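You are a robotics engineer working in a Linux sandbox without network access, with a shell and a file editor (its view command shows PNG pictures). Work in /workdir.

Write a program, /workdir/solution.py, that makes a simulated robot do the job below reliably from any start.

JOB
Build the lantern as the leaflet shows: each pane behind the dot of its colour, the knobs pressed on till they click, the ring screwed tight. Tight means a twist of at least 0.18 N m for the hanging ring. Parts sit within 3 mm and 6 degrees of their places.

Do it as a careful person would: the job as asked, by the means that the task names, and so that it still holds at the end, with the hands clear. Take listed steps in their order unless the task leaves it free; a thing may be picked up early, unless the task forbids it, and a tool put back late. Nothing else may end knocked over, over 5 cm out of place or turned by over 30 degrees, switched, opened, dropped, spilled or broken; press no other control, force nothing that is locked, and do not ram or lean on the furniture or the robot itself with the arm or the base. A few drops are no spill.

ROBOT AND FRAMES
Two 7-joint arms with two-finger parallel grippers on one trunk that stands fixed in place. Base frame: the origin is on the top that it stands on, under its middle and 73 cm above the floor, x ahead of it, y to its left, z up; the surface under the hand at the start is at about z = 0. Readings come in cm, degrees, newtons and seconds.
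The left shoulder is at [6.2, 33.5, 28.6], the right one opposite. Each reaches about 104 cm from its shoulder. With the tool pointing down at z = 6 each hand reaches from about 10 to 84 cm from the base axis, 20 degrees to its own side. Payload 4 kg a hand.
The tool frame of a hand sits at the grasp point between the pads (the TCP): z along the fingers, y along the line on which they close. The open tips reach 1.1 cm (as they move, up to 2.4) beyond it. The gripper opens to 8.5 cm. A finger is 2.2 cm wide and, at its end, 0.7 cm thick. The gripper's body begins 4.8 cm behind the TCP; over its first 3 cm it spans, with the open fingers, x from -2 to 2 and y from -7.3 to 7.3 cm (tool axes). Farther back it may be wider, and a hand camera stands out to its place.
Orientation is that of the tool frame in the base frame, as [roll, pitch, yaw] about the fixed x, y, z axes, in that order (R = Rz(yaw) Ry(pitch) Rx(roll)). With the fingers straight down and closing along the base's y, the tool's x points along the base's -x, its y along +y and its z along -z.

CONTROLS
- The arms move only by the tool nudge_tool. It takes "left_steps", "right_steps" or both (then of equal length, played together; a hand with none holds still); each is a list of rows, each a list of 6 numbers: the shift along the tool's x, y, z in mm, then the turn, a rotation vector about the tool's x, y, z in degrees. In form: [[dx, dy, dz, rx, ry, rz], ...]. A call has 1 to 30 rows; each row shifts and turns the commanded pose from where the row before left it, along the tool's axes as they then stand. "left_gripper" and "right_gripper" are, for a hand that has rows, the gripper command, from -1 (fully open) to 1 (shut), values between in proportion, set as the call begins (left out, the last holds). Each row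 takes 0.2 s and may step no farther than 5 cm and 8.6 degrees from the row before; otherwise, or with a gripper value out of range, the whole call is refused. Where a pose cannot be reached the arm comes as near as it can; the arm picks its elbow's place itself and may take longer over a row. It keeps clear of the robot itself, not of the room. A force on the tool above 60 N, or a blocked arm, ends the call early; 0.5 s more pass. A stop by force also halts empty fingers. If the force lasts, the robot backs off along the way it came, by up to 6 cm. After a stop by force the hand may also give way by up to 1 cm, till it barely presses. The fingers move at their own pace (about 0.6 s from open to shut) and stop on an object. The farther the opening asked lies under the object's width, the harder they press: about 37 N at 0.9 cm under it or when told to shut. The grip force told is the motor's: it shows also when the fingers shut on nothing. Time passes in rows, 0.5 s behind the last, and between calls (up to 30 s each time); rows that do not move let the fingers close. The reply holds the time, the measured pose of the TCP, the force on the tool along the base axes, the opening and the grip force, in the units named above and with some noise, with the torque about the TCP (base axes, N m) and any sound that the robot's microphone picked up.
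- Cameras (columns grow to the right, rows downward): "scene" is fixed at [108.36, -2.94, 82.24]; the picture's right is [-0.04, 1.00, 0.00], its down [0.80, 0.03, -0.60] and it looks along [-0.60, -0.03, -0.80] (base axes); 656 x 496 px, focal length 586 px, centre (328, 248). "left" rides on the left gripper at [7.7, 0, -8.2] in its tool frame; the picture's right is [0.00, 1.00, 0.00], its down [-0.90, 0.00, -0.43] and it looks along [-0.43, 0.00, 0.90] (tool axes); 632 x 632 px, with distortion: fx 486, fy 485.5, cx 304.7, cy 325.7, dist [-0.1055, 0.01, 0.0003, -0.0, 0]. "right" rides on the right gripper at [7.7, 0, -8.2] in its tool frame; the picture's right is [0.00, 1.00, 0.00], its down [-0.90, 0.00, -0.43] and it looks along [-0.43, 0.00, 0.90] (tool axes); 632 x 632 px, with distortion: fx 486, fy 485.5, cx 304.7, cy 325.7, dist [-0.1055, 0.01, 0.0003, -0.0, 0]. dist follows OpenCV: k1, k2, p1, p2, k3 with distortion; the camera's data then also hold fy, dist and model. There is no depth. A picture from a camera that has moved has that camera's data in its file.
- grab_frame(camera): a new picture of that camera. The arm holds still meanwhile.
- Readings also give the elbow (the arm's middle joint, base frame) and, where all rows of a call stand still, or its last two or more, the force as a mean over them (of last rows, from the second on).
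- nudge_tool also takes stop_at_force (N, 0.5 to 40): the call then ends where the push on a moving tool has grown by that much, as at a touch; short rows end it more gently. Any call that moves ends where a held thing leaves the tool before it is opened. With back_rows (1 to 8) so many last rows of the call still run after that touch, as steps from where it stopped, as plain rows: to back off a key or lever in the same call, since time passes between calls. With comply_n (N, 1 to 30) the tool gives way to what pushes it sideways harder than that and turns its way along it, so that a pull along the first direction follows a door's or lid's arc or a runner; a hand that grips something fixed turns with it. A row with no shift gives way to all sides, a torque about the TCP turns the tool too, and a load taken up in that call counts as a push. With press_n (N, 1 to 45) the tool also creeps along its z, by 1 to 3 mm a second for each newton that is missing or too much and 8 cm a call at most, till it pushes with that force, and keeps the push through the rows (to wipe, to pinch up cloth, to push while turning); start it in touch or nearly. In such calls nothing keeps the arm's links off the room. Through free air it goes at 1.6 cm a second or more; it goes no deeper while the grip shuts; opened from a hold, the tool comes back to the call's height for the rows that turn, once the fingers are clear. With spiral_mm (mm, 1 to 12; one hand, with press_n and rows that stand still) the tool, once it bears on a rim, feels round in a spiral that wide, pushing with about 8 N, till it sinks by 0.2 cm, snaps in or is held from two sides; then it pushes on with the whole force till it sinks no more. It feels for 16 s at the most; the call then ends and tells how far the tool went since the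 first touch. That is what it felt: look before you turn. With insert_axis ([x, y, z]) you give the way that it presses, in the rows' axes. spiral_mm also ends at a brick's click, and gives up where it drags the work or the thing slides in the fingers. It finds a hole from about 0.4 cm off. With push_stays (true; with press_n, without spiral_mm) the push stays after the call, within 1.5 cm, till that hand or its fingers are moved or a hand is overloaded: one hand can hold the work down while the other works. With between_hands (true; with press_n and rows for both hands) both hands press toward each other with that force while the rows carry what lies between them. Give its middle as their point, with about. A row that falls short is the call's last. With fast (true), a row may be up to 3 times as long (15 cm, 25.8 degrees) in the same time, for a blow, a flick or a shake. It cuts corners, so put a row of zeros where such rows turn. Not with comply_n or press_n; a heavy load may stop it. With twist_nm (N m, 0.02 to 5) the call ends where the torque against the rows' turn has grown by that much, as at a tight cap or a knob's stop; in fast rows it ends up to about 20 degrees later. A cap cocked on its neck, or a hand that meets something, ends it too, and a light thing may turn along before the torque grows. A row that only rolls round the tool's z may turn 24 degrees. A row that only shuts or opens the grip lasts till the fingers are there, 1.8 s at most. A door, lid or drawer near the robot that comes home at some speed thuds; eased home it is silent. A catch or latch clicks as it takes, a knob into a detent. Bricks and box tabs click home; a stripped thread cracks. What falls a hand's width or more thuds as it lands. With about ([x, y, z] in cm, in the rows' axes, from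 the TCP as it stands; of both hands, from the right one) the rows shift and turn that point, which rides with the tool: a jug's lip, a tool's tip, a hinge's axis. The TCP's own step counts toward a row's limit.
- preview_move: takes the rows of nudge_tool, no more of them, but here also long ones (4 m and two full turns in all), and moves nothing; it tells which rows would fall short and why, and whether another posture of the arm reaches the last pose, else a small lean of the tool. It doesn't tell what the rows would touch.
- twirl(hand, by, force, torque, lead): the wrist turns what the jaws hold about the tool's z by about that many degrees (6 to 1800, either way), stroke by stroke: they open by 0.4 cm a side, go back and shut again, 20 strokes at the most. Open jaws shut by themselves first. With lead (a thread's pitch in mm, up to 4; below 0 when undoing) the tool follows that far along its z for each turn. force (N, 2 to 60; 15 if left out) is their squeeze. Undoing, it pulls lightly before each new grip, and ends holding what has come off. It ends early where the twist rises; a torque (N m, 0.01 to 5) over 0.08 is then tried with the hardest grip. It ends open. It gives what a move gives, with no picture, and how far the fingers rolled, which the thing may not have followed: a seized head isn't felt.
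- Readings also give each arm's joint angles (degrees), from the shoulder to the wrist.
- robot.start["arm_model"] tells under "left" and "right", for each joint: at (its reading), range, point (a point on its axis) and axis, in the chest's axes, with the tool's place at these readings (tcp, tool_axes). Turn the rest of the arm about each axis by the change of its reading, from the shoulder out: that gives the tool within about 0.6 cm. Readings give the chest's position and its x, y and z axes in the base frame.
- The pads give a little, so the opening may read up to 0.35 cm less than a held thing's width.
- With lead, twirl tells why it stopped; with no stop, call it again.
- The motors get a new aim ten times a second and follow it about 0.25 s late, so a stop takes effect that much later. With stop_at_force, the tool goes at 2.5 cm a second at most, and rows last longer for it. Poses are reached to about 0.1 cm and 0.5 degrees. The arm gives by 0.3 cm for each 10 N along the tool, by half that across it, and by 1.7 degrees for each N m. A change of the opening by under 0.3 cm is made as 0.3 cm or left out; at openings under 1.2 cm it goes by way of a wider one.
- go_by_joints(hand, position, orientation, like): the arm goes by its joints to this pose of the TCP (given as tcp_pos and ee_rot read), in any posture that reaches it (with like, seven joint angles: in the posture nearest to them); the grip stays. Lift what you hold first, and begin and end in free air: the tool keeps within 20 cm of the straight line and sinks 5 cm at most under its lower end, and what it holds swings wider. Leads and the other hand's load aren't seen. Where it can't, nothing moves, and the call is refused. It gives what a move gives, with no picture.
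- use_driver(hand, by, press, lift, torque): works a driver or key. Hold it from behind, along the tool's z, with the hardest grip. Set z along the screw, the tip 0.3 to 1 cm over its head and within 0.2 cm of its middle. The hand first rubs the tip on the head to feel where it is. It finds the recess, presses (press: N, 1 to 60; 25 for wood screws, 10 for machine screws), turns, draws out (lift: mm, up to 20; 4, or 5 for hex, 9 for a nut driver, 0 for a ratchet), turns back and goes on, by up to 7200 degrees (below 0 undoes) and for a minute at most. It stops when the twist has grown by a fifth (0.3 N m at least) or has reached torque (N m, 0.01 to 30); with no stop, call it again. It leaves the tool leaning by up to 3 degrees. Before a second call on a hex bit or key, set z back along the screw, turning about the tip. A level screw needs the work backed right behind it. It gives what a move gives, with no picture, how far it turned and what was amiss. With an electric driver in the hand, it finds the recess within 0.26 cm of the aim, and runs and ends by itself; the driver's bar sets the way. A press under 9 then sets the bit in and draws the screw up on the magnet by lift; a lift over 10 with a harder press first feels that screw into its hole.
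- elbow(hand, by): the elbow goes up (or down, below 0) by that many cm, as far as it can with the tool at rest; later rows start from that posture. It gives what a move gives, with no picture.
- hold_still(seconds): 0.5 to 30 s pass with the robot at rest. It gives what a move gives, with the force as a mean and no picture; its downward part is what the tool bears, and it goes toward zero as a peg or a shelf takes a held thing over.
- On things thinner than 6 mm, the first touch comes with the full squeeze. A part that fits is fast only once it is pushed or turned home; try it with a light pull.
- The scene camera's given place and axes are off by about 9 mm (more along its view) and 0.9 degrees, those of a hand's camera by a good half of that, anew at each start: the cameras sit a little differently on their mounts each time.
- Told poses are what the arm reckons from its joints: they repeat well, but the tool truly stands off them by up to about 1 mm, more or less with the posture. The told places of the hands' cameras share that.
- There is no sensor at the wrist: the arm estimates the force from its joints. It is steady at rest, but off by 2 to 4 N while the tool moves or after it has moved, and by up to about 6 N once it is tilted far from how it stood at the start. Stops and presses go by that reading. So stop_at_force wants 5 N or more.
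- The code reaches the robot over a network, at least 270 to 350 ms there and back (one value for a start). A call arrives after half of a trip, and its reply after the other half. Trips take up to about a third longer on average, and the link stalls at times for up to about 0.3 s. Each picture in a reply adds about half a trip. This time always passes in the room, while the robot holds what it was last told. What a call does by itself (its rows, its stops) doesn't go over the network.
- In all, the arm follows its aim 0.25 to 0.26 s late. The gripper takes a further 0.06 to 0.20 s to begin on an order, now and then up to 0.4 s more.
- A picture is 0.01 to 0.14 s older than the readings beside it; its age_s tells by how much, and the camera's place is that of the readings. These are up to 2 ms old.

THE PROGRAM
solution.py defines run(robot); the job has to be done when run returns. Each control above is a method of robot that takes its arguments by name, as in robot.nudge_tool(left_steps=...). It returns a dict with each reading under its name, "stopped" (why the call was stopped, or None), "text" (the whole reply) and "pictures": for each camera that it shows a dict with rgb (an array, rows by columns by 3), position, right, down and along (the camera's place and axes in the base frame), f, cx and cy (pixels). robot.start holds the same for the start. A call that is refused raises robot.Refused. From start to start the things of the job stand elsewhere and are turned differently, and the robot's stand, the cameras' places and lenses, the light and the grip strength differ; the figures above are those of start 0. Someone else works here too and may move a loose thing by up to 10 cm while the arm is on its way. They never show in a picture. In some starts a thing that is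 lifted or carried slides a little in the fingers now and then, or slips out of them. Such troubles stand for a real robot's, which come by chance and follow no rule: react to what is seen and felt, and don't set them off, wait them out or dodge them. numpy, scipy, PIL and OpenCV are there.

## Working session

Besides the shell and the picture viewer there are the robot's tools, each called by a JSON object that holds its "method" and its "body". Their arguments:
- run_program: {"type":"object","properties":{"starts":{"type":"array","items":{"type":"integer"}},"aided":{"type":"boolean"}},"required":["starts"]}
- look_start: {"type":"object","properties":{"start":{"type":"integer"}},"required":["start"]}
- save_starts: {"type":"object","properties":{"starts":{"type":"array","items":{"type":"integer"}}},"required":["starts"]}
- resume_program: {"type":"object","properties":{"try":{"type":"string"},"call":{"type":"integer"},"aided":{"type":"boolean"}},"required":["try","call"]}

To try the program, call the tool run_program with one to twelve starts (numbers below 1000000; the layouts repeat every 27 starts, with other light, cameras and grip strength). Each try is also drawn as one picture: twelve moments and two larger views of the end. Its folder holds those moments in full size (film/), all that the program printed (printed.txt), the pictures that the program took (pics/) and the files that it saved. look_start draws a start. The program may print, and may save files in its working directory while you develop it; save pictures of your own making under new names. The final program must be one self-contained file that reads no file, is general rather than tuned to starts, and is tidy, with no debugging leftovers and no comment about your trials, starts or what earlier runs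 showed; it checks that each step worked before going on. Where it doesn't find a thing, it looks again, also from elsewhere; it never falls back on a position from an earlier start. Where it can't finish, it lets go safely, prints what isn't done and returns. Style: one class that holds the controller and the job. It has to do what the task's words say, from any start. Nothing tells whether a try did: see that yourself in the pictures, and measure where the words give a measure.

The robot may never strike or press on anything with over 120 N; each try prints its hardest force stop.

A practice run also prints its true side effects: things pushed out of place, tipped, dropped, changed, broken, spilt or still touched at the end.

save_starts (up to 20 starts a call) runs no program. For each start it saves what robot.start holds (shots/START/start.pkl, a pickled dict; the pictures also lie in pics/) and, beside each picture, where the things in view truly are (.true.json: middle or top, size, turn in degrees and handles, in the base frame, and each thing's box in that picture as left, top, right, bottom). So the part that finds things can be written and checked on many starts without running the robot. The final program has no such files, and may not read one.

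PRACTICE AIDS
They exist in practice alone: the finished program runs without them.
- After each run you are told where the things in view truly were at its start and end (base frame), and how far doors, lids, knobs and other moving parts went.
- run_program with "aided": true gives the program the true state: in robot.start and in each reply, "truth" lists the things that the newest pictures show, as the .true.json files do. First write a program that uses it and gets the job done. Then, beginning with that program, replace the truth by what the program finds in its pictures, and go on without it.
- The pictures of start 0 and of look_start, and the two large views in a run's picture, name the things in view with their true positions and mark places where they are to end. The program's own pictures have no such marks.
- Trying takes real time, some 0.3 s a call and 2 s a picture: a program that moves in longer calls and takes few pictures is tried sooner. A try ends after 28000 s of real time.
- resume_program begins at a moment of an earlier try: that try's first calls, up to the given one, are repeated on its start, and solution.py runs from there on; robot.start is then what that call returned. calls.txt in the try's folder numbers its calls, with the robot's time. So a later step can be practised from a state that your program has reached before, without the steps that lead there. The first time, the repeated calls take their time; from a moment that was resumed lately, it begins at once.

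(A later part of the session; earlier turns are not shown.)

```bash
cd /workdir && sed -n 420,760p src/d_job.py
```

```text
        if quality > 0.3:
            self.load.hold = inverse(tool) @ pose

    # ------------------------------------------------------------ planning

    def closings(self, part, way):
        """The nearly level lines along which the fingers may close on a part."""
        if way.closing is not None:
            lines = [sign * part.pose[:3, :3] @ way.closing for sign in (1, -1)]
        elif stands(part.pose):
            lines = [unit(np.cross(part.pose[:3, 2], heading(yaw))) for yaw in range(0, 360, 15)]
        else:
            lines = [sign * unit(np.cross(part.pose[:3, 2], Z)) for sign in (1, -1)]
        return [line for line in lines if abs(line[2]) < 0.5]

    def lowered(self, part, way, tool):
        """A grasp with the tips kept above the table, or None if the pads then miss the part."""
        lowest = carry(part.pose, part.kind.corners)[:, 2].min()
        tool = raised(tool, max(0.0, lowest + 0.03 - carry(tool, gripper(way.width).tips)[:, 2].min()))
        contacts = carry(inverse(tool) @ part.pose, way.height * Z + np.outer([-0.4, 0.4], way.width * way.closing))
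        on_pads = contacts[:, 2].max() < finger_reach(way.width) - 0.08 and np.abs(contacts[:, 0]).max() < 0.8
        return tool if on_pads else None

    def grasps(self, part):
        """Ways to hold a part as it lies: (cost, grip, tool pose), the plainest first."""
        upright, axis, found = stands(part.pose), part.pose[:3, 2], []
        for rank, way in enumerate(part.kind.grips):
            if way.lying and upright:
                continue
            asides = (0, 0.55, -0.55, 0.7, -0.7) if way.low else (0, 0.4, -0.4, 0.75, -0.75)
            slants = (0, 25, -25) if way.closing is None and not upright else (0,)
            for closing, lean, slant in itertools.product(self.closings(part, way), LEANS, slants):
                at = moved(pose_of(carry(part.pose, way.height * Z), closing, -axis if upright else -Z), 0, slant * axis)
                oddness = 0.5 * rank + abs(lean) / (12 if way.low else 30) + abs(slant) / 12
                for aside, cover in itertools.product(asides, {way.cover} if way.low else {way.cover, 0.25}):
                    tool = at @ turn(Y, lean) @ shift([-aside, 0, cover - finger_reach(way.width)])
                    tool = self.lowered(part, way, tool) if way.low else tool
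                    if tool is not None:
                        found.append((oddness + abs(aside) + 0.5 * (cover < way.cover), way, tool))
        return sorted(found, key=lambda grasp: grasp[0])

    def pick_cost(self, arm, part, way, tool, points):
        """How awkward it is to take a part with the tool at a pose; infinite if that cannot be done."""
        tips = carry(tool, gripper(way.width).tips)
        lowest = carry(part.pose, part.kind.corners)[:, 2].min()
        above = carry(inverse(part.pose), tips)[:, 2] if stands(part.pose) else tips[:, 2] - lowest
        if not way.low and above.min() < 0.05 or headroom(gripper(way.width), tool, self.table.heights) < -0.15:
            return math.inf
        wide = gripper(way.width + 1.6)
        room = min(gap(wide, pose, points) for pose in (tool, backed(tool, 2.5), backed(tool, 5), raised(tool, 4)))
        if room < 0.25 or gap(gripper(way.width + 0.4), tool, carry(part.pose, part.kind.skin)) < 0:
            return math.inf
        cost = max(strain(arm, pose) for pose in (tool, backed(tool, 5), raised(tool, 4)))
        if cost < math.inf:
            shapes = [(wide, np.eye(4)), (part.kind, inverse(tool) @ part.pose)]
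            up = self.way_up(arm, tool, self.lantern_top() + 3, shapes)
            if not up or not self.is_clear([between(*up, share) for share in (0.25, 0.5, 0.75)], shapes, points, 0.8):
                return math.inf
        for old_way, old in part.tried:
            if old_way is way and abs(tool[:3, 1] @ old[:3, 1]) > 0.8:
                cost += 1.0 + 0.7 * (angle(tool[:3, 2], old[:3, 2]) < 10)
        return cost + float(ramp(room, 2.0, 0.0))

    def stances(self, part, hold, way, goal):
        """The poses in which a held part may be put on a goal. The tool leans only so far, and leaves the
        top free for a hand that is to take over."""
        place, lean = self.place_of(goal), angle(hold[2, :3], -Z)
        if not stands(place):
            top_free = lean > 81 and way.height < part.kind.grips[0].height - 0.3
            return [place] if goal.onward is None or top_free else []
        if way.closing is Z or goal.host and lean > (8 if part.kind is RING else 50):
            return []
        if part.kind.symmetry and goal.host is FRAME or part.kind in PANES.values():
            return [place @ turn(Z, yaw) for yaw in range(0, 360, part.kind.symmetry)]
        return [place @ turn(Z, yaw - bearing(hold[1, :3])) for yaw in np.arange(0, 360, 22.5)]

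    def placing(self, arm, part, hold, way, goals):
        """The best of the goals for a held part: (cost, goal, part's pose), or None."""
        points, wide, best = self.obstacles(part), gripper(way.width + 0.7), None
        leeway = 0.12 if self.load else 0.0
        for goal in goals:
            for pose in self.stances(part, hold, way, goal):
                tool = raised(pose, way.early * bool(goal.host)) @ inverse(hold)
                height = headroom(gripper(way.width), tool, self.table.heights)
                if height < -0.3 - leeway:
                    continue
                room = min(gap(wide, at, points) for at in (tool, raised(tool, 2), raised(tool, 5), backed(tool, 3)))
                cost = goal.toll + ramp(room, 1.5, 0.0) + ramp(height, 0.0, -0.3) + ((180 - tilt(tool)) / 70) ** 2
                if room > 0.08 - leeway and cost < (best[0] if best else math.inf):
                    hover = raised(pose @ inverse(hold), self.hover_height(goal))
                    cost += max(strain(arm, at) for at in (tool, hover, backed(tool, 3)))
                    if cost < math.inf and goal.host and part.kind is RING:
                        cost += abs(arm.spin * solve(arm, tool)[6] + WOUND) / 60
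                    if cost < (best[0] if best else math.inf):
                        best = cost, goal, pose
        return best

    def place_of(self, goal):
        """The base-frame pose of a seat in the lantern, or of a spot on the table."""
        if goal.host is None:
            return goal.pose
        host = self.fitted(goal.host)[0]
        return host.pose @ (inverse(host.seat.pose) if host.seat else np.eye(4)) @ goal.pose

    def hover_height(self, goal):
        return max(goal.depth + 2, self.lantern_top() + 1.2 - goal.pose[2, 3]) if goal.host else 5.0

    def plan(self, part, goals, hand):
        """The plainest way for a hand to take a part so that it can be put on one of the goals, or None."""
        arm, points, placings, best = self.arms[hand], self.obstacles(part), {}, None
        for cost, way, tool in self.grasps(part):
            if best and cost > max(best.plain, best.cost - 0.6):
                break
            hold = inverse(tool) @ part.pose
            key = id(way), (hold[:3, 0 if part.kind.symmetry or not stands(goals[0].pose) else 2:].round(1) + 0).tobytes()
            off_axis = part.kind is RING and goals[0].host and abs(hold[0, 3]) > 0.1
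            if placings.get(key, True) is None or off_axis or not self.stances(part, hold, way, goals[0]):
                continue
            plain, cost = cost, cost + self.pick_cost(arm, part, way, tool, points)
            if cost < (best.cost if best else math.inf):
                if key not in placings:
                    placings[key] = self.placing(arm, part, hold, way, goals)
                if placings[key] and cost + placings[key][0] < (best.cost if best else math.inf):
                    best = SimpleNamespace(plain=plain, cost=cost + placings[key][0], hand=hand, way=way, hold=hold,
                                           goals=goals, pose=part.pose)
        return best

    def choose(self, part, seats):
        """A plan that takes a part to a seat, or else to the other hand or onto its foot, or else lays it
        within easier reach; or None. A plan that has failed three times gives way to the next."""
        hands, kind, lies = self.nearest_hands(part.pose[:3, 3]), part.kind, not stands(part.pose)
        options = [(seats, hand) for hand in hands]
        if lies and kind in PASSED_ON:
            options += [(self.meetings(hand, part), hand) for hand in hands]
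        elif kind not in PANES.values():
            options += [(self.free_spots(hand, kind, part.pose, True), hand) for hand in hands]
        if lies:
            options += [(self.free_spots(hand, kind, part.pose, False), hand) for hand in hands]
        poses = [part.pose, part.pose @ UPSIDE_DOWN] if lies and kind in PANES.values() else [part.pose]
        worn_out = len(part.tried) // 3
        for goals, hand in options:
            plans = [plan for part.pose in poses if (plan := goals and self.plan(part, goals, hand))]
            if plans and not worn_out:
                return min(plans, key=lambda plan: plan.cost)
            worn_out -= bool(plans)
        return None

    def meetings(self, giver, part):
        """Goals in free air, best low over bare table, where a hand can hold a part out to the other one."""
        taker, way, points = self.arms[OTHER[giver]], part.kind.grips[0], self.obstacles(part)
        grasp = shift([0, 0, finger_reach(way.width) - way.cover]) @ turn(Y, 180) @ shift(-way.height * Z)
        hand, goals = [(gripper(way.width + 1.6), np.eye(4))], []
        for x, y, z, yaw in itertools.product((35, 47, 59), (-14, 0, 14), (13, 22, 31), (60, 90, 120)):
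            side, point = heading(yaw * np.sign(taker.shoulder[1])), np.array([x, y, z], float)
            pose = pose_of(point, Z, 1.1 * side + Z) @ shift(-way.height * Z)
            giving = pose_of(pose[:3, 3], pose[:3, 0], -pose[:3, 1])
            toll, spin = min((strain(taker, pose @ turn(Z, spin) @ inverse(grasp)), spin) for spin in (0, 180))
            onward = grasp @ turn(Z, spin)
            tools = [backed(tool, length) for tool in (pose @ inverse(onward), giving) for length in (0, 8)]
            if toll < math.inf and self.is_clear(tools, hand, points, 2.5) and self.is_clear(
                    [pose], [(part.kind, np.eye(4))], points, 2.5):
                toll += strain(taker, backed(tools[0], 5)) + z / 30 + 0.4 * (not self.table.bare[cells(point)])
                ease = min(strain(self.arms[giver], giving @ turn(Z, roll)) for roll in (0, 180))
                goals += [(toll + ease, seat(None, part.kind, pose @ turn(Z, half), toll=toll, onward=onward @ turn(Z, half)))
                          for half in (0, 180)]
        return [goal for cost, goal in sorted(goals, key=lambda found: found[0])[:12] if cost < math.inf]

    def ways_out(self, part):
        """The directions in which a part is free to slide, first those that lead to open table in easy reach."""
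        points, found = self.obstacles(part), []
        for along in map(heading, range(0, 360, 15)):
            path = [moved(part.pose, step * along) for step in np.linspace(0, SHOVE, 5)]
            gaps = [gap(part.kind, pose, points) for pose in path]
            heights = [headroom(part.kind, pose, self.table.heights) for pose in path]
            corners = carry(path[-1], part.kind.corners)
            free = min(gaps) > min(gaps[0] - 0.1, 0.4) and gaps[-1] > 0.4 and min(heights) > heights[0] - 0.25
            if free and self.table.top[cells(corners + 3 * along)].all():
                room = np.linalg.norm(points[:, None, :2] - corners[:, :2], axis=-1).min()
                reach = min(np.linalg.norm((corners.mean(axis=0) - arm.shoulder)[:2]) for arm in self.arms.values())
                found.append((0.2 * abs(reach - 50) - min(room, 7), along))
        return [along for _, along in sorted(found, key=lambda way: way[0])]

    def pushers(self, part, along):
        """The ways to set the shut fingers behind a part and push it: (cost, hand, tool pose)."""
        points, corners, found = self.obstacles(part), carry(part.pose, part.kind.corners), []
        middle = corners.mean(axis=0)
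        start = middle - (1.8 + np.max((middle - corners) @ along)) * along
        for hand, yaw, lean in itertools.product(HANDS, range(0, 360, 45), (0, 20, -20, 40, -40)):
            tool = backed(pose_of(start, heading(bearing(along) + yaw), -Z) @ turn(Y, lean), finger_reach(0))
            tool = raised(tool, corners[:, 2].min() + 0.12 - carry(tool, gripper(0).tips)[:, 2].min())
            path = [moved(tool, step * along) for step in np.linspace(0, SHOVE + 1.8, 4)]
            if min(gap(gripper(0), pose, points) for pose in path) > 0.3:
                cost = self.pick_cost(self.arms[hand], part, FINGER_TIP, tool, points) + strain(self.arms[hand], path[-1])
                found.append((cost + abs(lean) / 30 + 0.5 * bool(yaw % 180), hand, tool))
        return [pusher for pusher in found if pusher[0] < math.inf]

    def free_spots(self, hand, kind, origin, upright):
        """Goals on bare table within easy reach of a hand: for a part to stand, or to lie as it did at
        its origin, but turned so that the hand can come at it aslant from its top."""
        free, arm, points = self.table.bare.copy(), self.arms[hand], self.obstacles()
        free[cells(points)] = False
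        free[(GRID[..., 0] < 18) | (np.abs(GRID[..., 1]) > 50)] = False
        room = ndimage.distance_transform_edt(free) * CELL
        reach = np.linalg.norm(GRID[..., :2] - arm.shoulder[:2], axis=-1)
        size = np.linalg.norm(np.ptp(kind.corners, axis=0)[:2 if upright else 3]) / 2
        merit = np.minimum(room, size + 7) - 0.2 * np.abs(reach - 52) - 100 * (room < size + 1)
        merit -= 0.05 * np.linalg.norm(GRID - origin[:3, 3], axis=-1)

        def awkwardness(pose):
            top = heading(bearing(pose[:3, 2]))
            tool = pose_of(pose[:3, 3] + 3 * Z, np.cross(Z, top), -top - Z)
            return min(strain(arm, tool) + 3 * ramp(gap(gripper(4), tool, points), 1.5, 0), 3)

        goals = []
        for _ in range(7 if upright else 3):
            point = GRID[np.unravel_index(np.argmax(merit), merit.shape)]
            if merit.max() < -50:
                break
            merit[np.linalg.norm(GRID - point, axis=-1) < 10] = -200
            for pose in [np.eye(4)] if upright else spun(origin, 360, 30):
                corners = carry(pose, kind.corners)
                pose = moved(pose, point - [*corners.mean(axis=0)[:2], corners[:, 2].min()])
                goals.append(seat(None, kind, pose, toll=0.05 * len(goals) if upright else awkwardness(pose)))
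        return goals

    # ------------------------------------------------------------ handling

    def refine(self, part, views):
        """Corrects a loose part's pose from pictures, the last of which has to show it still there."""
        if views:
            pose, quality = fit_at_rest(views, part.kind, part.pose, self.screens(part))
            latest = agreement(views[-1:], part.kind, pose, with_holder(part.kind, pose, self.screens(part)), 0.2)
            if min(quality, latest) < 0.4 or distance(pose, part.pose) > 1.5:
                part.sure = False
                raise RuntimeError('it is not where it was seen before')
            part.pose = nearest_alike(part.kind, pose, part.pose)
        return part.pose

    def take(self, part, plan):
        """Grasps a part after two more looks at it, and lifts it."""
        part.pose, tool = plan.pose, plan.pose @ inverse(plan.hold)
        part.tried.append((plan.way, tool))
        self.use(plan.hand)
        self.jaws(OPEN)
        across = [bearing(sign * tool[:3, 1]) for sign in (1, -1)]
        middle = carry(part.pose, part.kind.corners.mean(axis=0))
        views = self.look_at(middle, 30, (55, 65, 75)[part.tries % 3], across, part)
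        self.travel(backed(self.refine(part, views) @ inverse(plan.hold), 5), width=plan.way.width + 1.6)
        part.origin = self.refine(part, views + [self.look()])
        self.clasp(part, plan.way, part.pose, plan.hold)
        self.move(moved(self.aimed, 3 * (part.pose[:3, 2] if stands(part.pose) else Z)), guarded=True)
        under_eaves = self.fitted(ROOF) and distance(part.origin, self.frame.pose) < 10
        if under_eaves:
            self.move(backed(self.aimed, 5), guarded=True)

    def clasp(self, part, way, pose, hold):
        """Takes hold of a part at a pose, from close by."""
        tool = pose @ inverse(hold)
        self.check_reach(tool)
        self.move(backed(tool, 2.5), guarded=True)
        if trouble := self.grasp(way, tool):
            self.jaws(way.width + 1.6)
            self.move(backed(self.aimed, 3))
            raise RuntimeError(trouble)
        hold = inverse(self.tool) @ pose
        hold[1, 3] -= carry(hold, way.height * Z)[1]
        self.loads[self.hand] = SimpleNamespace(part=part, hold=hold, way=way, width=self.width)

    def grasp(self, way, tool):
        """Brings the fingers round a part and shuts them; returns what went wrong, if anything did."""
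        if self.feel(tool) or way.low and self.feel(raised(tool, -0.6), pace=0.1):
            if (tool[:3, 3] - self.tool[:3, 3]) @ tool[:3, 2] > 0.3:
                return 'the fingers met something'
            self.move(raised(self.aimed, 0.03 + finger_reach(way.width) - finger_reach(self.width)))
        self.jaws(way.width - 1.0)
        return None if max(way.width - 0.5, 0.12) < self.width < way.width + 0.35 else 'the fingers missed it'

    def shove(self, part):
        """Pushes a part that cannot be grasped where it lies a little way, with the shut finger tips."""
        part.sure, part.tried = False, []
        if part.kind.holder and stands(part.pose):
            raise RuntimeError('it cannot be grasped')
        for along in self.ways_out(part):
            if pushers := self.pushers(part, along):
                _, hand, tool = min(pushers, key=lambda pusher: pusher[0])
                self.use(hand)
                self.travel(backed(tool, 2.5), width=0)
                if self.feel(tool, pace=0.25):
                    self.move(raised(self.aimed, 0.15))
                self.feel(moved(self.aimed, (SHOVE + 1.8) * along), 9)
                self.move(moved(self.aimed, 3 * Z - along))
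                part.pose = moved(part.pose, SHOVE * along)
                return
        raise RuntimeError('it can neither be grasped nor pushed')

    def release(self, retreat=3):
        """Opens the fingers a little and draws the hand back."""
        load = self.loads.pop(self.hand)
        load.part.pose = self.tool @ load.hold
        self.jaws(max(load.width + 0.7, 1.3))
        self.move(backed(self.aimed, retreat))

    def best_place(self, goals):
        """The goal that suits the load best, and the load's pose there."""
        best = self.placing(self.arm, self.load.part, self.load.hold, self.load.way, goals)
        if not best:
            raise RuntimeError('no place for it can be reached')
        return best[1:]

    def hand_over(self, goals):
        """Holds the load out in the air, where the other hand takes it by its top."""
        part, giver = self.load.part, self.hand
        goal, pose = self.best_place(goals)
        self.travel(pose @ inverse(self.load.hold))
        self.check_hold(self.look())
        way, pose = part.kind.grips[0], self.tool @ self.load.hold
        self.use(OTHER[giver])
        self.travel(backed(pose @ inverse(goal.onward), 5), width=way.width + 1.6)
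        seen, quality = fit([self.look()], part.kind, pose, (0.1, 0.1, 0.1, 1, 1, 1), self.screens(part), reach=0.5)
        self.clasp(part, way, seen if quality > 0.4 else pose, goal.onward)
        self.use(giver)
        self.release(8)
        self.use(OTHER[giver])

    def set_down(self, goals):
        """Puts the load on a spot of the table."""
        part = self.load.part
        (goal, pose), part.goal = self.best_place(goals), None
        self.travel(raised(pose @ inverse(self.load.hold), goal.depth + 1))
        self.check_hold(self.look())
        tool = pose @ inverse(self.load.hold)
        self.approach(raised(tool, goal.depth + 0.3))
        if self.slide_on(goal, tool) > 1.5 and part.kind.holder is HOLDER:
            raise RuntimeError('it does not go into its holder')
        self.release()
        part.pose = pose

    def lookout(self, hover):
        """A pose near one over the lantern from which the camera sees the lantern past the load."""
        poses = [moved(hover, height * Z - back * hover[:3, 0] * [1, 1, 0])
                 for height in (4, 9, 14) for back in (6, 3, 9, 0, -1.5, -3, 1.5)]
```

```bash
cd /workdir && sed -n 760,1060p src/d_job.py
```

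```text
                 for height in (4, 9, 14) for back in (6, 3, 9, 0, -1.5, -3, 1.5)]
        landmark = (self.fitted(ROOF) or [self.frame])[0]
        return max([pose for pose in poses if strain(self.arm, pose) < math.inf] + [hover],
                   key=lambda pose: min(self.shown(landmark, pose), 0.3))

    def aim(self, goals):
        """Brings the load just over one of the seats; returns the tool's pose on that seat."""
        part = self.load.part
        for _ in range(4):
            goal, pose = self.best_place(goals)
            part.goal, self.clicked = goal, False
            spin, before = inverse(self.place_of(goal)) @ pose, self.frame.pose
            hover = raised(pose @ inverse(self.load.hold), self.hover_height(goal))
            views = []
            self.travel(self.lookout(hover))
            for height in (goal.depth + 1.0, goal.depth + 0.3):
                views.append(self.look())
                self.check_hold(views[-1])
                if not self.track(views):
                    self.find_lantern()
                    break
                if distance(before, self.frame.pose) > 1.5 or angle(before[:3, 0], self.frame.pose[:3, 0]) > 5:
                    break
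                tool = self.place_of(goal) @ spin @ inverse(self.load.hold)
                if len(views) == 1:
                    self.move(raised(tool, self.hover_height(goal)), guarded=True)
                self.approach(raised(tool, height))
            else:
                return tool
        raise RuntimeError('the lantern does not stay put')

    def approach(self, tool):
        """Lowers the load to just over its place; if it hangs lower than it seemed, it is eased off again."""
        if self.feel(tool, 10, 1.5):
            self.move(raised(self.aimed, 0.6))

    def slide_on(self, goal, tool):
        """Lowers the load onto its seat, feeling round if it lands on a rim; returns how far it stays above it."""
        end = goal.host and self.load.way.early or -0.4
        self.feel(raised(tool, end), pace=0.25 if goal.depth < 5 else 0.45)
        if (self.tool - tool)[2, 3] > min(goal.caught, goal.depth - 0.13) and self.holding():
            self.press(8, spiral_mm=3)
            self.aimed = self.tool
            self.feel(raised(self.aimed, (tool - self.aimed)[2, 3] + end), pace=0.25)
        if not self.holding():
            raise RuntimeError('it has slipped out of the fingers')
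        return (self.tool - tool)[2, 3]

    def press(self, force, rows=(STILL,) * 5, **options):
        """Presses straight down with a force while rows play; returns why they stopped early, if they did."""
        return self.play(list(rows), press_n=force, insert_axis=(-self.tool[2, :3]).tolist(), **options)

    def lift_off(self):
        """Takes the hand up from what it has pressed on, which lets it find its commanded pose again."""
        self.play(rows_between(self.tool, raised(self.tool, 5), 2.0))
        self.aimed = self.tool

    # ------------------------------------------------------------ fastening

    def push_home(self, part, forces):
        """Presses on a part's top with the shut finger tips, harder and harder until it clicks; returns
        how high above its seat they leave it."""
        top, points = carry(part.pose, part.kind.top), self.obstacles(part)
        home = carry(self.place_of(part.goal), part.kind.top)[2]
        options, travel = [], max(0.0, top[2] - home) + 0.4
        for hand, yaw, lean in itertools.product(HANDS, range(0, 360, 30), (0, 10, -10, 20, -20)):
            tool = backed(pose_of(top, heading(yaw), -Z) @ turn(Y, lean), finger_reach(0))
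            room = gap(gripper(0), raised(tool, -travel), points)
            if room > 0.1:
                cost = max(strain(self.arms[hand], raised(tool, height)) for height in (0, 6)) + abs(lean) / 15
                swing = angle(tool[:3, 0], self.tool[:3, 0]) / 200 if hand == self.hand else 1.5
                options.append((cost + swing + float(ramp(room, 1.5, 0.0)), hand, tool))
        cost, hand, tool = min(options, key=lambda option: option[0], default=(math.inf, None, None))
        if cost == math.inf:
            raise RuntimeError('its top cannot be reached')
        self.use(hand)
        self.travel(raised(tool, 2), width=0)
        self.feel(raised(tool, -travel), pace=0.25)
        for force in forces:
            self.press_straight(force)
        height = carry(self.tool, gripper(0).tips)[:, 2].min() - home
        self.lift_off()
        return height

    def press_straight(self, force):
        """Presses down until something clicks. The arm bends under the load, so the hand steps aside from
        whatever pushes it sideways."""
        rows = [STILL] * 4
        for _ in range(5):
            if not self.clicked:
                self.press(force, rows)
                aside = heading(bearing(self.reading[f'{self.hand}_ft_force'])) @ self.tool[:3, :3]
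                rows = [(1.5 * aside).tolist() + STILL[3:]] + [STILL] * 3

    def twist_borne(self):
        """Turns the ring on by small steps; returns by how much the torque drops when the jaws let it go."""
        def torque():
            self.call('hold_still', seconds=0.5)
            return self.reading[f'{self.hand}_wrist_torque'][2]

        self.jaws(4.0)
        slack = torque()
        self.jaws(0)
        for _ in range(6):
            self.press(6, rolls(2.5, 2.5))
            if (loaded := torque()) > slack + 0.36:
                break
        self.jaws(4.0)
        return loaded - torque()

    def screw_tight(self):
        """Screws the held ring down, half a turn at a time, until it bears the twist asked for."""
        load, level = self.loads.pop(self.hand), self.tool[2, 3]
        self.press(6, rolls(WOUND - self.arm.spin * self.joints[6], 6), twist_nm=0.8)
        for _ in range(30):
            if self.arm.spin * self.joints[6] > WOUND - 20:
                level -= 0.05
                self.jaws(4.0)
                self.play([[0, 0, -10 * max(0.0, level - 0.6 - self.tool[2, 3]), 0, 0, 0]] + rolls(-180, 15))
            self.jaws(0)
            if self.width < 0.3:
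                self.jaws(4.0)
                self.lift_off()
                raise RuntimeError('it has not caught the thread')
            stopped = self.press(6, rolls(WOUND - self.arm.spin * self.joints[6], 6.5), twist_nm=0.4)
            if stopped and self.twist_borne() > 0.24 and self.twist_borne() > 0.24:
                break
        else:
            self.doubts.append('the ring did not get tight')
        load.part.pose = self.tool @ load.hold
        self.jaws(4.0)
        self.lift_off()

    def sits(self, part, views):
        """Finds a part on or over its seat, if it shows there; tells whether it sits right. It takes more
        than one picture to tell how high it is."""
        self.track(views or [self.look()])
        place = shift(self.place_of(part.goal)[:3, 3]) @ turn(Z, bearing(part.pose[:3, 0]))
        heights = np.arange(0, part.goal.depth + 0.3, 0.6) if len(views) > 1 else [0]
        slack = (0.3, 0.3, 0.5, 5, 5, 5) if len(views) > 1 else (0.2, 0.2, 0.05, 2, 2, 3)
        pose, quality = max((fit(views, part.kind, raised(place, height), slack, self.screens(part), reach=0.4)
                             for height in heights if views), key=lambda found: found[1], default=(None, 0.0))
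        part.sure = quality > 0.35
        if part.sure:
            part.pose = pose
        return part.sure and distance(pose, place) < 0.35 and tilt(pose) < min(6, 30 / part.kind.top[2])

    def inspect(self, part):
        """Looks from several sides whether a part sits on its seat."""
        top = carry(self.place_of(part.goal), part.kind.top)
        return self.sits(part, self.look_round(top, 27, 50, (60, -60), part))

    def secure(self, part, felt_home):
        """Checks a part that was let go on its seat, and presses it home where that is needed."""
        sits = felt_home and self.sits(part, [self.look()]) or self.inspect(part)
        if part.sure and part.kind is KNOB:
            for _ in range(2):
                if not self.clicked:
                    self.push_home(part, (24, 34, 44))
                    sits = self.clicked or self.inspect(part)
            if sits and not self.clicked:
                self.doubts.append('a knob did not click')
        elif part.sure and not sits and part.kind in (CANDLE, *PANES.values()):
            felt_home = abs(self.push_home(part, (18,))) < 0.2
            sits = self.inspect(part) or felt_home and part.sure and distance(part.pose, self.place_of(part.goal)) < 0.6
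        place = self.place_of(part.goal)
        if not sits and part.sure and part.kind in (CANDLE, KNOB, RING) and distance(part.pose, place) < 0.6:
            self.doubts.append(f'the {part.kind.name} may not be quite home')
        elif not sits:
            part.goal = None
            raise RuntimeError('it does not sit right')
        part.seat = part.goal
        part.pose = moved(place, (part.pose - place)[:3, 3] * [1, 1, 0]) if part.kind is CANDLESTICK else place

    # ------------------------------------------------------------ the steps

    def deliver(self, part, seats):
        """Takes a part to one of the seats and lets it go there, or moves it so that the next try can;
        tells whether it was felt to go all the way down."""
        if not part.sure:
            self.search(part)
        plan = len(part.tried) < 6 and self.choose(part, seats)
        if not plan:
            self.shove(part)
            return False
        self.take(part, plan)
        if plan.goals[0].onward is not None:
            self.hand_over(plan.goals)
        elif plan.goals is not seats:
            self.set_down(plan.goals)
            part.tried = []
            return False
        for aside in (0, 0, 0.5, -0.5, 0.9, -0.9) if part.kind in PANES.values() else (0, 0, 0, 0):
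            tool = self.aim(seats)
            if aside:
                tool = moved(tool, aside * self.place_of(part.goal)[:3, 0])
                self.move(moved(self.aimed, (tool - self.aimed)[:3, 3] * [1, 1, 0]), guarded=True)
            short = self.slide_on(part.goal, tool)
            if short < part.goal.caught:
                if part.kind is RING:
                    self.screw_tight()
                else:
                    self.release()
                return short < 0.35 or part.kind in (KNOB, RING)
            self.move(raised(self.aimed, 2))
        raise RuntimeError('it does not go onto its seat')

    def install(self, part, step):
        """One try at fitting a part; one that was last over its seat is looked for there."""
        self.update_floor()
        if not self.frame.sure:
            self.find_lantern()
        felt_home = not part.goal and self.deliver(part, self.seats_for(part, step))
        if part.goal:
            self.secure(part, felt_home)

    def refuges(self, part):
        """Where a held part may be put down: where it came from, in an empty holder or on a free spot."""
        kind, loose = part.kind, [other.pose for other in self.parts if other is not part and other.pose is not None]
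        if kind.holder is HOLDER:
            upright = [seat(None, kind, pose, toll=0.3) for pose in self.holders
                       if all(distance(pose, other) > 2 for other in loose)]
        else:
            upright = self.free_spots(self.hand, kind, part.origin, True)
        lying = [] if stands(part.origin) else self.free_spots(self.hand, kind, part.origin, False)
        return [seat(None, kind, part.origin)] + upright + lying

    def lay_aside(self):
        """Lowers the load as it is held until it touches the table at a free spot."""
        part = self.load.part
        for spot in self.free_spots(self.hand, part.kind, shift(part.pose[:3, 3]) @ turn(X, 90), False):
            tool = moved(self.aimed, (spot.pose - part.pose)[:3, 3] * [1, 1, 0])
            if strain(self.arm, tool) < math.inf:
                return self.travel(tool)

    def let_go(self):
        """Leaves the fingers empty: a part that is still in them is put back, or on a free spot."""
        for hand in list(self.loads):
            self.use(hand)
            part = self.load.part
            for _ in range(2):
                if self.holding():
                    self.attempt(part.kind.name, self.set_down, self.refuges(part))
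            if self.holding():
                self.attempt(part.kind.name, self.lay_aside)
                self.feel(raised(self.aimed, -60), pace=1.0)
                part.sure, part.goal = False, None
                self.release()
            elif self.load:
                part.pose, part.sure = self.tool @ self.loads.pop(hand).hold, False
                if part.goal and np.linalg.norm((part.pose - self.place_of(part.goal))[:2, 3]) > 2.5:
                    part.goal = None

    def seats_for(self, part, step):
        taken = [id(other.goal) for other in self.parts if other is not part]
        return [place for place in SEATS if place.step == step and place.kind is part.kind and id(place) not in taken]

    def turn_of(self, part):
        """The order within a step: parts that lie go first, then the nearest; troublesome ones wait."""
        if part.pose is None:
            return True, part.tries // 3, True, math.inf
        reach = min(np.linalg.norm(arm.shoulder - part.pose[:3, 3]) for arm in self.arms.values())
        return not part.goal, part.tries // 3, stands(part.pose), reach

    def attempt(self, subject, action, *arguments):
        """Carries out an action; tells whether it ran to its end, and prints why if it did not."""
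        try:
            action(*arguments)
        except Exception as trouble:
            print(f'{subject}: {trouble}')
            return False
        return True

    def build(self):
        """Fits the parts step by step, as far as that can be done."""
        for step in sorted({place.step for place in SEATS}):
            while waiting := [part for part in self.parts if not part.seat and self.seats_for(part, step)]:
                part = min(waiting, key=self.turn_of)
                part.tries += 1
                if part.tries > ATTEMPTS or part.misses >= SEARCHES:
                    return
                if not self.attempt(part.kind.name, self.install, part, step):
                    self.attempt('letting go', self.let_go)

    def run(self):
        if any(self.attempt('survey', self.survey) for _ in range(3)):
            self.build()
        self.attempt('standing back', self.park)
        missing = [part.kind.name for part in self.parts if not part.seat] if self.parts else ['all parts']
        for doubt in self.doubts:
            print(f'Not sure: {doubt}.')
        print(f'Not fitted: {", ".join(missing)}.' if missing else 'All parts are fitted.')


def run(robot):
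    LanternBuilder(robot).run()
```

```bash
cd /workdir && cat dev/debug.py; cat tmp/mock.py
```

```text
# ================================================================ DEV ONLY
import pickle, time, traceback, base64, zlib
KINDS = {k.name: k for k in [FRAME, CANDLESTICK, PAN, CANDLE, ROOF, KNOB, CROWN, HOOD, RING, *PANES.values()]}
def desc(T): return 'None' if T is None else f"({T[0,3]:.2f} {T[1,3]:.2f} {T[2,3]:.2f} tilt {tilt(T):.1f} yaw {bearing(T[:3,0]):.1f} ax {bearing(T[:3,2]):.0f})"
DBG = SimpleNamespace(n=0, depth=0, fits=[], views={}, b=None, t0=time.time(), quiet=0)
_print = print
LOGF = open('log.txt', 'w')
def say(*a): _print(f'[{DBG.n}]' + ' ' * DBG.depth, *a, flush=True, file=LOGF)
def print(*a):
    say('PRINT', *a)
    if 'Trace' in str(a[0]): _print(f'[{DBG.n}]', a[0][-600:])
    elif not QUIET or str(a[0]).startswith(('Not', 'All', 'FAILED')): _print(f'[{DBG.n}]', str(a[0])[:80])
QUIET = False
def pack_screens(ss): return [(s.name if hasattr(s, 'name') else 'holder' if s is HOLDER else None, p) for s, p in ss]
_fit = fit
def fit(views, kind, pose, slack, screens, hinge=None, reach=0.7):
    r = _fit(views, kind, pose, slack, screens, hinge, reach); axes = np.eye(3) if hinge is None else hinge[:3, :3]
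    DBG.fits.append(dict(n=DBG.n, views=[(v.n, v.camera) for v in views], kind=kind.name, pose=pose, slack=slack, screens=pack_screens(screens), hinge=hinge, reach=reach, out=r[0], q=r[1]))
    if not DBG.quiet:
        o, a = difference(pose, r[0])
        say(f'fit#{len(DBG.fits)-1} {kind.name} v{[v.n for v in views]} q {r[1]:.2f} d {(o @ axes).round(2)} {(a @ axes).round(1)} -> {desc(r[0])}')
    return r
class Spy:
    def __init__(s, robot): s.r = robot; s.start = robot.start; s.Refused = robot.Refused
    def __getattr__(s, k):
        def f(**a):
            try: r = getattr(s.r, k)(**a)
            except s.Refused as e: say('REFUSED', k, str(e)[:150]); raise
            DBG.n += 1
            b = DBG.b
            if k != 'grab_frame' and b.hand and (r['stopped'] or DBG.verbose):
                h = b.hand
                say(k, {x: y for x, y in a.items() if not x.endswith('steps') and x not in ('like', 'position', 'orientation')}, 't', r['time_s'], r[h + '_tcp_pos'], r[h + '_ee_rot'], 'F', r[h + '_ft_force'], 'T', r[h + '_wrist_torque'], 'w', r[h + '_grip_width'], (r['stopped'] or '').replace('the force on the tool changed by as much as was asked', 'FORCE').split('; the commanded pose now lies')[0][:250])
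            if k != 'grab_frame':
                extra = [l for l in r['text'].split('\n') if l and not l.startswith(('time_s', 'left_', 'right_', 'chest', 'stopped', 'truth', 'left joints', 'right joints', 'hardest press', 'stops so far'))]
                if extra: say('TEXT', ' | '.join(extra)[:400])
            return r
        return f
def _wrap(name, quiet=False):
    g = getattr(LanternBuilder, name)
    def f(self, *a, **k):
        tag = ' '.join(x.kind.name for x in a if hasattr(x, 'kind'))
        if name == 'install': checkpoint(self, tag)
        n0 = len(DBG.fits); t = time.process_time(); DBG.depth += 1; DBG.quiet += quiet
        try: r = g(self, *a, **k)
        finally: DBG.depth -= 1; DBG.quiet -= quiet
        x = ''
        if name in ('spot', 'sits'): x = f'{r} {desc(a[0].pose)} q {max([f["q"] for f in DBG.fits[n0:] if f["kind"] == a[0].kind.name], default=0):.2f}'
        if name == 'sits': x += f' views {len(a[1])} off {(a[0].pose - self.place_of(a[0].goal))[:3, 3].round(2)}'
        if name == 'twist_borne': x = f'{r:.2f}'
        if name == 'push_home': x = f'clicked {self.clicked}'
        if name == 'plan': x = r and f'cost {r.cost:.2f} {r.hand} h {r.way.height} hold {r.hold[:3, 3].round(2)} axis {r.hold[:3, 2].round(2)}'
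        if name == 'calibrate': x = f'{self.hand} {np.round(np.concatenate(difference(np.eye(4), self.mounts[self.hand])), 2)} {desc(self.frame.pose)}'
        if name == 'sight_frame': x = f'{desc(r[0])} {r[1]:.2f}'
        if name == 'slide_on': x = f'short {(self.tool[:3, 3] - a[1][:3, 3]).round(2)}'
        if name == 'set_down': x = ''
        if name in ('take', 'clasp', 'hand_over'): x = f'width {self.width} hold {self.load.hold[:3, 3].round(2)}'
        if name in ('track', 'check_hold'): x = r
        say(f'= {name} {tag} {x} [{time.process_time() - t:.1f}s cpu, sim {self.reading["time_s"]}, real {time.time() - DBG.t0:.0f}]')
        return r
    setattr(LanternBuilder, name, f)
for _n in ('spot', 'calibrate', 'find_frame'): _wrap(_n, True)
for _n in ('plan', 'take', 'slide_on', 'sits', 'install', 'set_down', 'search', 'let_go', 'find_lantern', 'survey', 'aim', 'twist_borne', 'push_home', 'screw_tight', 'shove', 'hand_over', 'clasp'): _wrap(_n)
_attempt = LanternBuilder.attempt
def attempt(self, subject, action, *a):
    def g(*a):
        try: action(*a)
        except RuntimeError: raise
        except Exception: print(traceback.format_exc()); raise
    return _attempt(self, subject, g, *a)
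LanternBuilder.attempt = attempt
_look = LanternBuilder.look
def look(self, camera=None):
    v = _look(self, camera); v.n = DBG.n
    DBG.views[v.n] = {**{k: x for k, x in vars(v).items() if k not in ('rgb', 'maps', 'screens')}, 'tool': self.tool, 'width': self.width}
    return v
LanternBuilder.look = look
def state_of(b):
    def thing(p): return {**vars(p), 'tried': [([id(g) for g in p.kind.grips].index(id(w)), t) for w, t in getattr(p, 'tried', [])], 'kind': p.kind.name, **{k: next((i for i, s in enumerate(SEATS) if s is getattr(p, k, None)), None) for k in ('seat', 'goal')}}
    d = {k: v for k, v in vars(b).items() if k not in ('robot', 'reading', 'frame', 'parts', 'load', 'loads', 'survey')}
    return dict(d=d, frame=thing(b.frame), parts=[thing(p) for p in b.parts], n=DBG.n)
def restore(b, st):
    def thing(d): return SimpleNamespace(**{'origin': None, 'sure': True, 'misses': 0, **d, 'tried': [(KINDS[d['kind']].grips[t[0]], t[1]) for t in d.get('tried', []) if isinstance(t, tuple)], 'kind': KINDS[d['kind']], **{k: None if d[k] is None else SEATS[d[k]] for k in ('seat', 'goal')}})
    vars(b).update(st['d']); b.frame = thing(st['frame']); b.parts = [thing(p) for p in st['parts']]; b.loads = {}
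    for a in b.arms.values(): a.columns = np.vstack([COLUMN + a.points[0] * [1, side, 0] for side in (1, -1)])
def checkpoint(b, tag):
    say('CHECKPOINT', tag)
    open(f'state_{DBG.n}.z', 'wb').write(zlib.compress(pickle.dumps(state_of(b))))
def run(robot):
    DBG.verbose = VERBOSE
    if STATE:
        st = pickle.loads(zlib.decompress(base64.b64decode(STATE)))
        b = LanternBuilder.__new__(LanternBuilder); b.robot, b.reading = Spy(robot), robot.start; restore(b, st); DBG.n = st['n']
        b.survey = lambda: None
    else:
        b = LanternBuilder(Spy(robot))
    DBG.b = b
    try:
        EXPERIMENT(b) if EXPERIMENT else b.run()
    except Exception:
        print(traceback.format_exc())
    finally:
        pickle.dump(dict(fits=DBG.fits, views=DBG.views, table=b.table), open('log.pkl', 'wb'))
EXPERIMENT = None
np.set_printoptions(suppress=True)
exec(open('/workdir/tmp/t6.py').read().split("if __name__")[0])
class Mock:
    class Refused(Exception): pass
    def __init__(s,b):
        s.b=b; s.T={h:pose_of(b.arms[h].shoulder*[1,1,0]+38*heading(35*g)+40*Z,heading(35*g-90),-Z) for h,g in (('left',1),('right',-1))}; s.w={h:8.5 for h in HANDS}; s.n=0; s.t=0; s.turn=0; s.target={}
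    def rd(s,stopped=None,text=''):
        r=dict(stopped=stopped,text=text,time_s=s.t); s.n+=1
        for h in HANDS:
            T=s.T[h]; a=SimpleNamespace(**{**vars(s.b.arms[h]),'floor':np.zeros(GRID.shape[:2])}); j=solve(a,T)
            if j is None: print('   !! unreachable',h,desc(T)); j=np.zeros(7)
            r.update({h+'_tcp_pos':T[:3,3].tolist(),h+'_ee_rot':Rotation.from_matrix(T[:3,:3]).as_euler('xyz',degrees=True).tolist(),h+'_grip_width':s.w[h],h+'_joint angles':j.tolist(),h+'_ft_force':[-1,-2,20],h+'_wrist_torque':[0,0,.4*(s.turn>2200 and s.w[h]<1)]})
        return r
    def nudge_tool(s,**a):
        h='left' if 'left_steps' in a else 'right'; rows=a[h+'_steps']; json.dumps(a); assert 1<=len(rows)<=30
        if h+'_gripper' in a: s.w[h]=max((1-a[h+'_gripper'])/2*8.5, s.target.get(h) or 0)
        for r in rows:
            assert np.linalg.norm(r[:3])<=50 and (np.linalg.norm(r[3:])<=8.6 or not any(r[:5]) and abs(r[5])<=24),r
            s.T[h]=s.T[h]@shift(np.array(r[:3])/10)@turn(r[3:]); s.t+=.2
            if 'press_n' in a: s.turn+=r[5]
            if 'twist_nm' in a and s.turn>2200: return s.rd('torque')
        s.t+=1
        return s.rd(text='heard: snap\n' if a.get('press_n',0)>30 else '')
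    def go_by_joints(s,**a):
        json.dumps(a); T=shift(a['position']); T[:3,:3]=Rotation.from_euler('xyz',a['orientation'],degrees=True).as_matrix(); s.T[a['hand']]=T; s.t+=3; return s.rd()
    def hold_still(s,seconds): s.t+=1; return s.rd()
b=builder(sys.argv[1]); m=b.robot=Mock(b); b.reading=m.rd(); b.aimed=b.tool; b.clicked=False; b.doubts=[]
b.search=lambda part:setattr(part,"sure",True); b.survey=lambda:None; b.look=lambda:1; b.refine=lambda part,views:part.pose; b.check_hold=lambda v:None; b.track=lambda v:True
def fit(views,kind,pose,*a,**k): return pose, 0.9-0.01*pose[2,3]
g0=b.grasp
def grasp(way,tool): m.target[b.hand]=way.width; return g0(way,tool)
b.grasp=grasp
r0=b.release
def release(*a): m.target[b.hand]=None; r0(*a)
b.release=release
i0=b.install
def install(part,step): i0(part,step); print(part.kind.name,bool(part.seat),m.n,round(m.t),flush=True)
b.install=install
s0=b.slide_on; fails=[2,9,10]; cnt=[0]
def slide_on(goal,tool):
    cnt[0]+=1
    if cnt[0] in fails and goal.host: raise RuntimeError('test')
    return s0(goal,tool)+(0.5 if cnt[0] in (4,5) else 0)
b.slide_on=slide_on
b.run()
```

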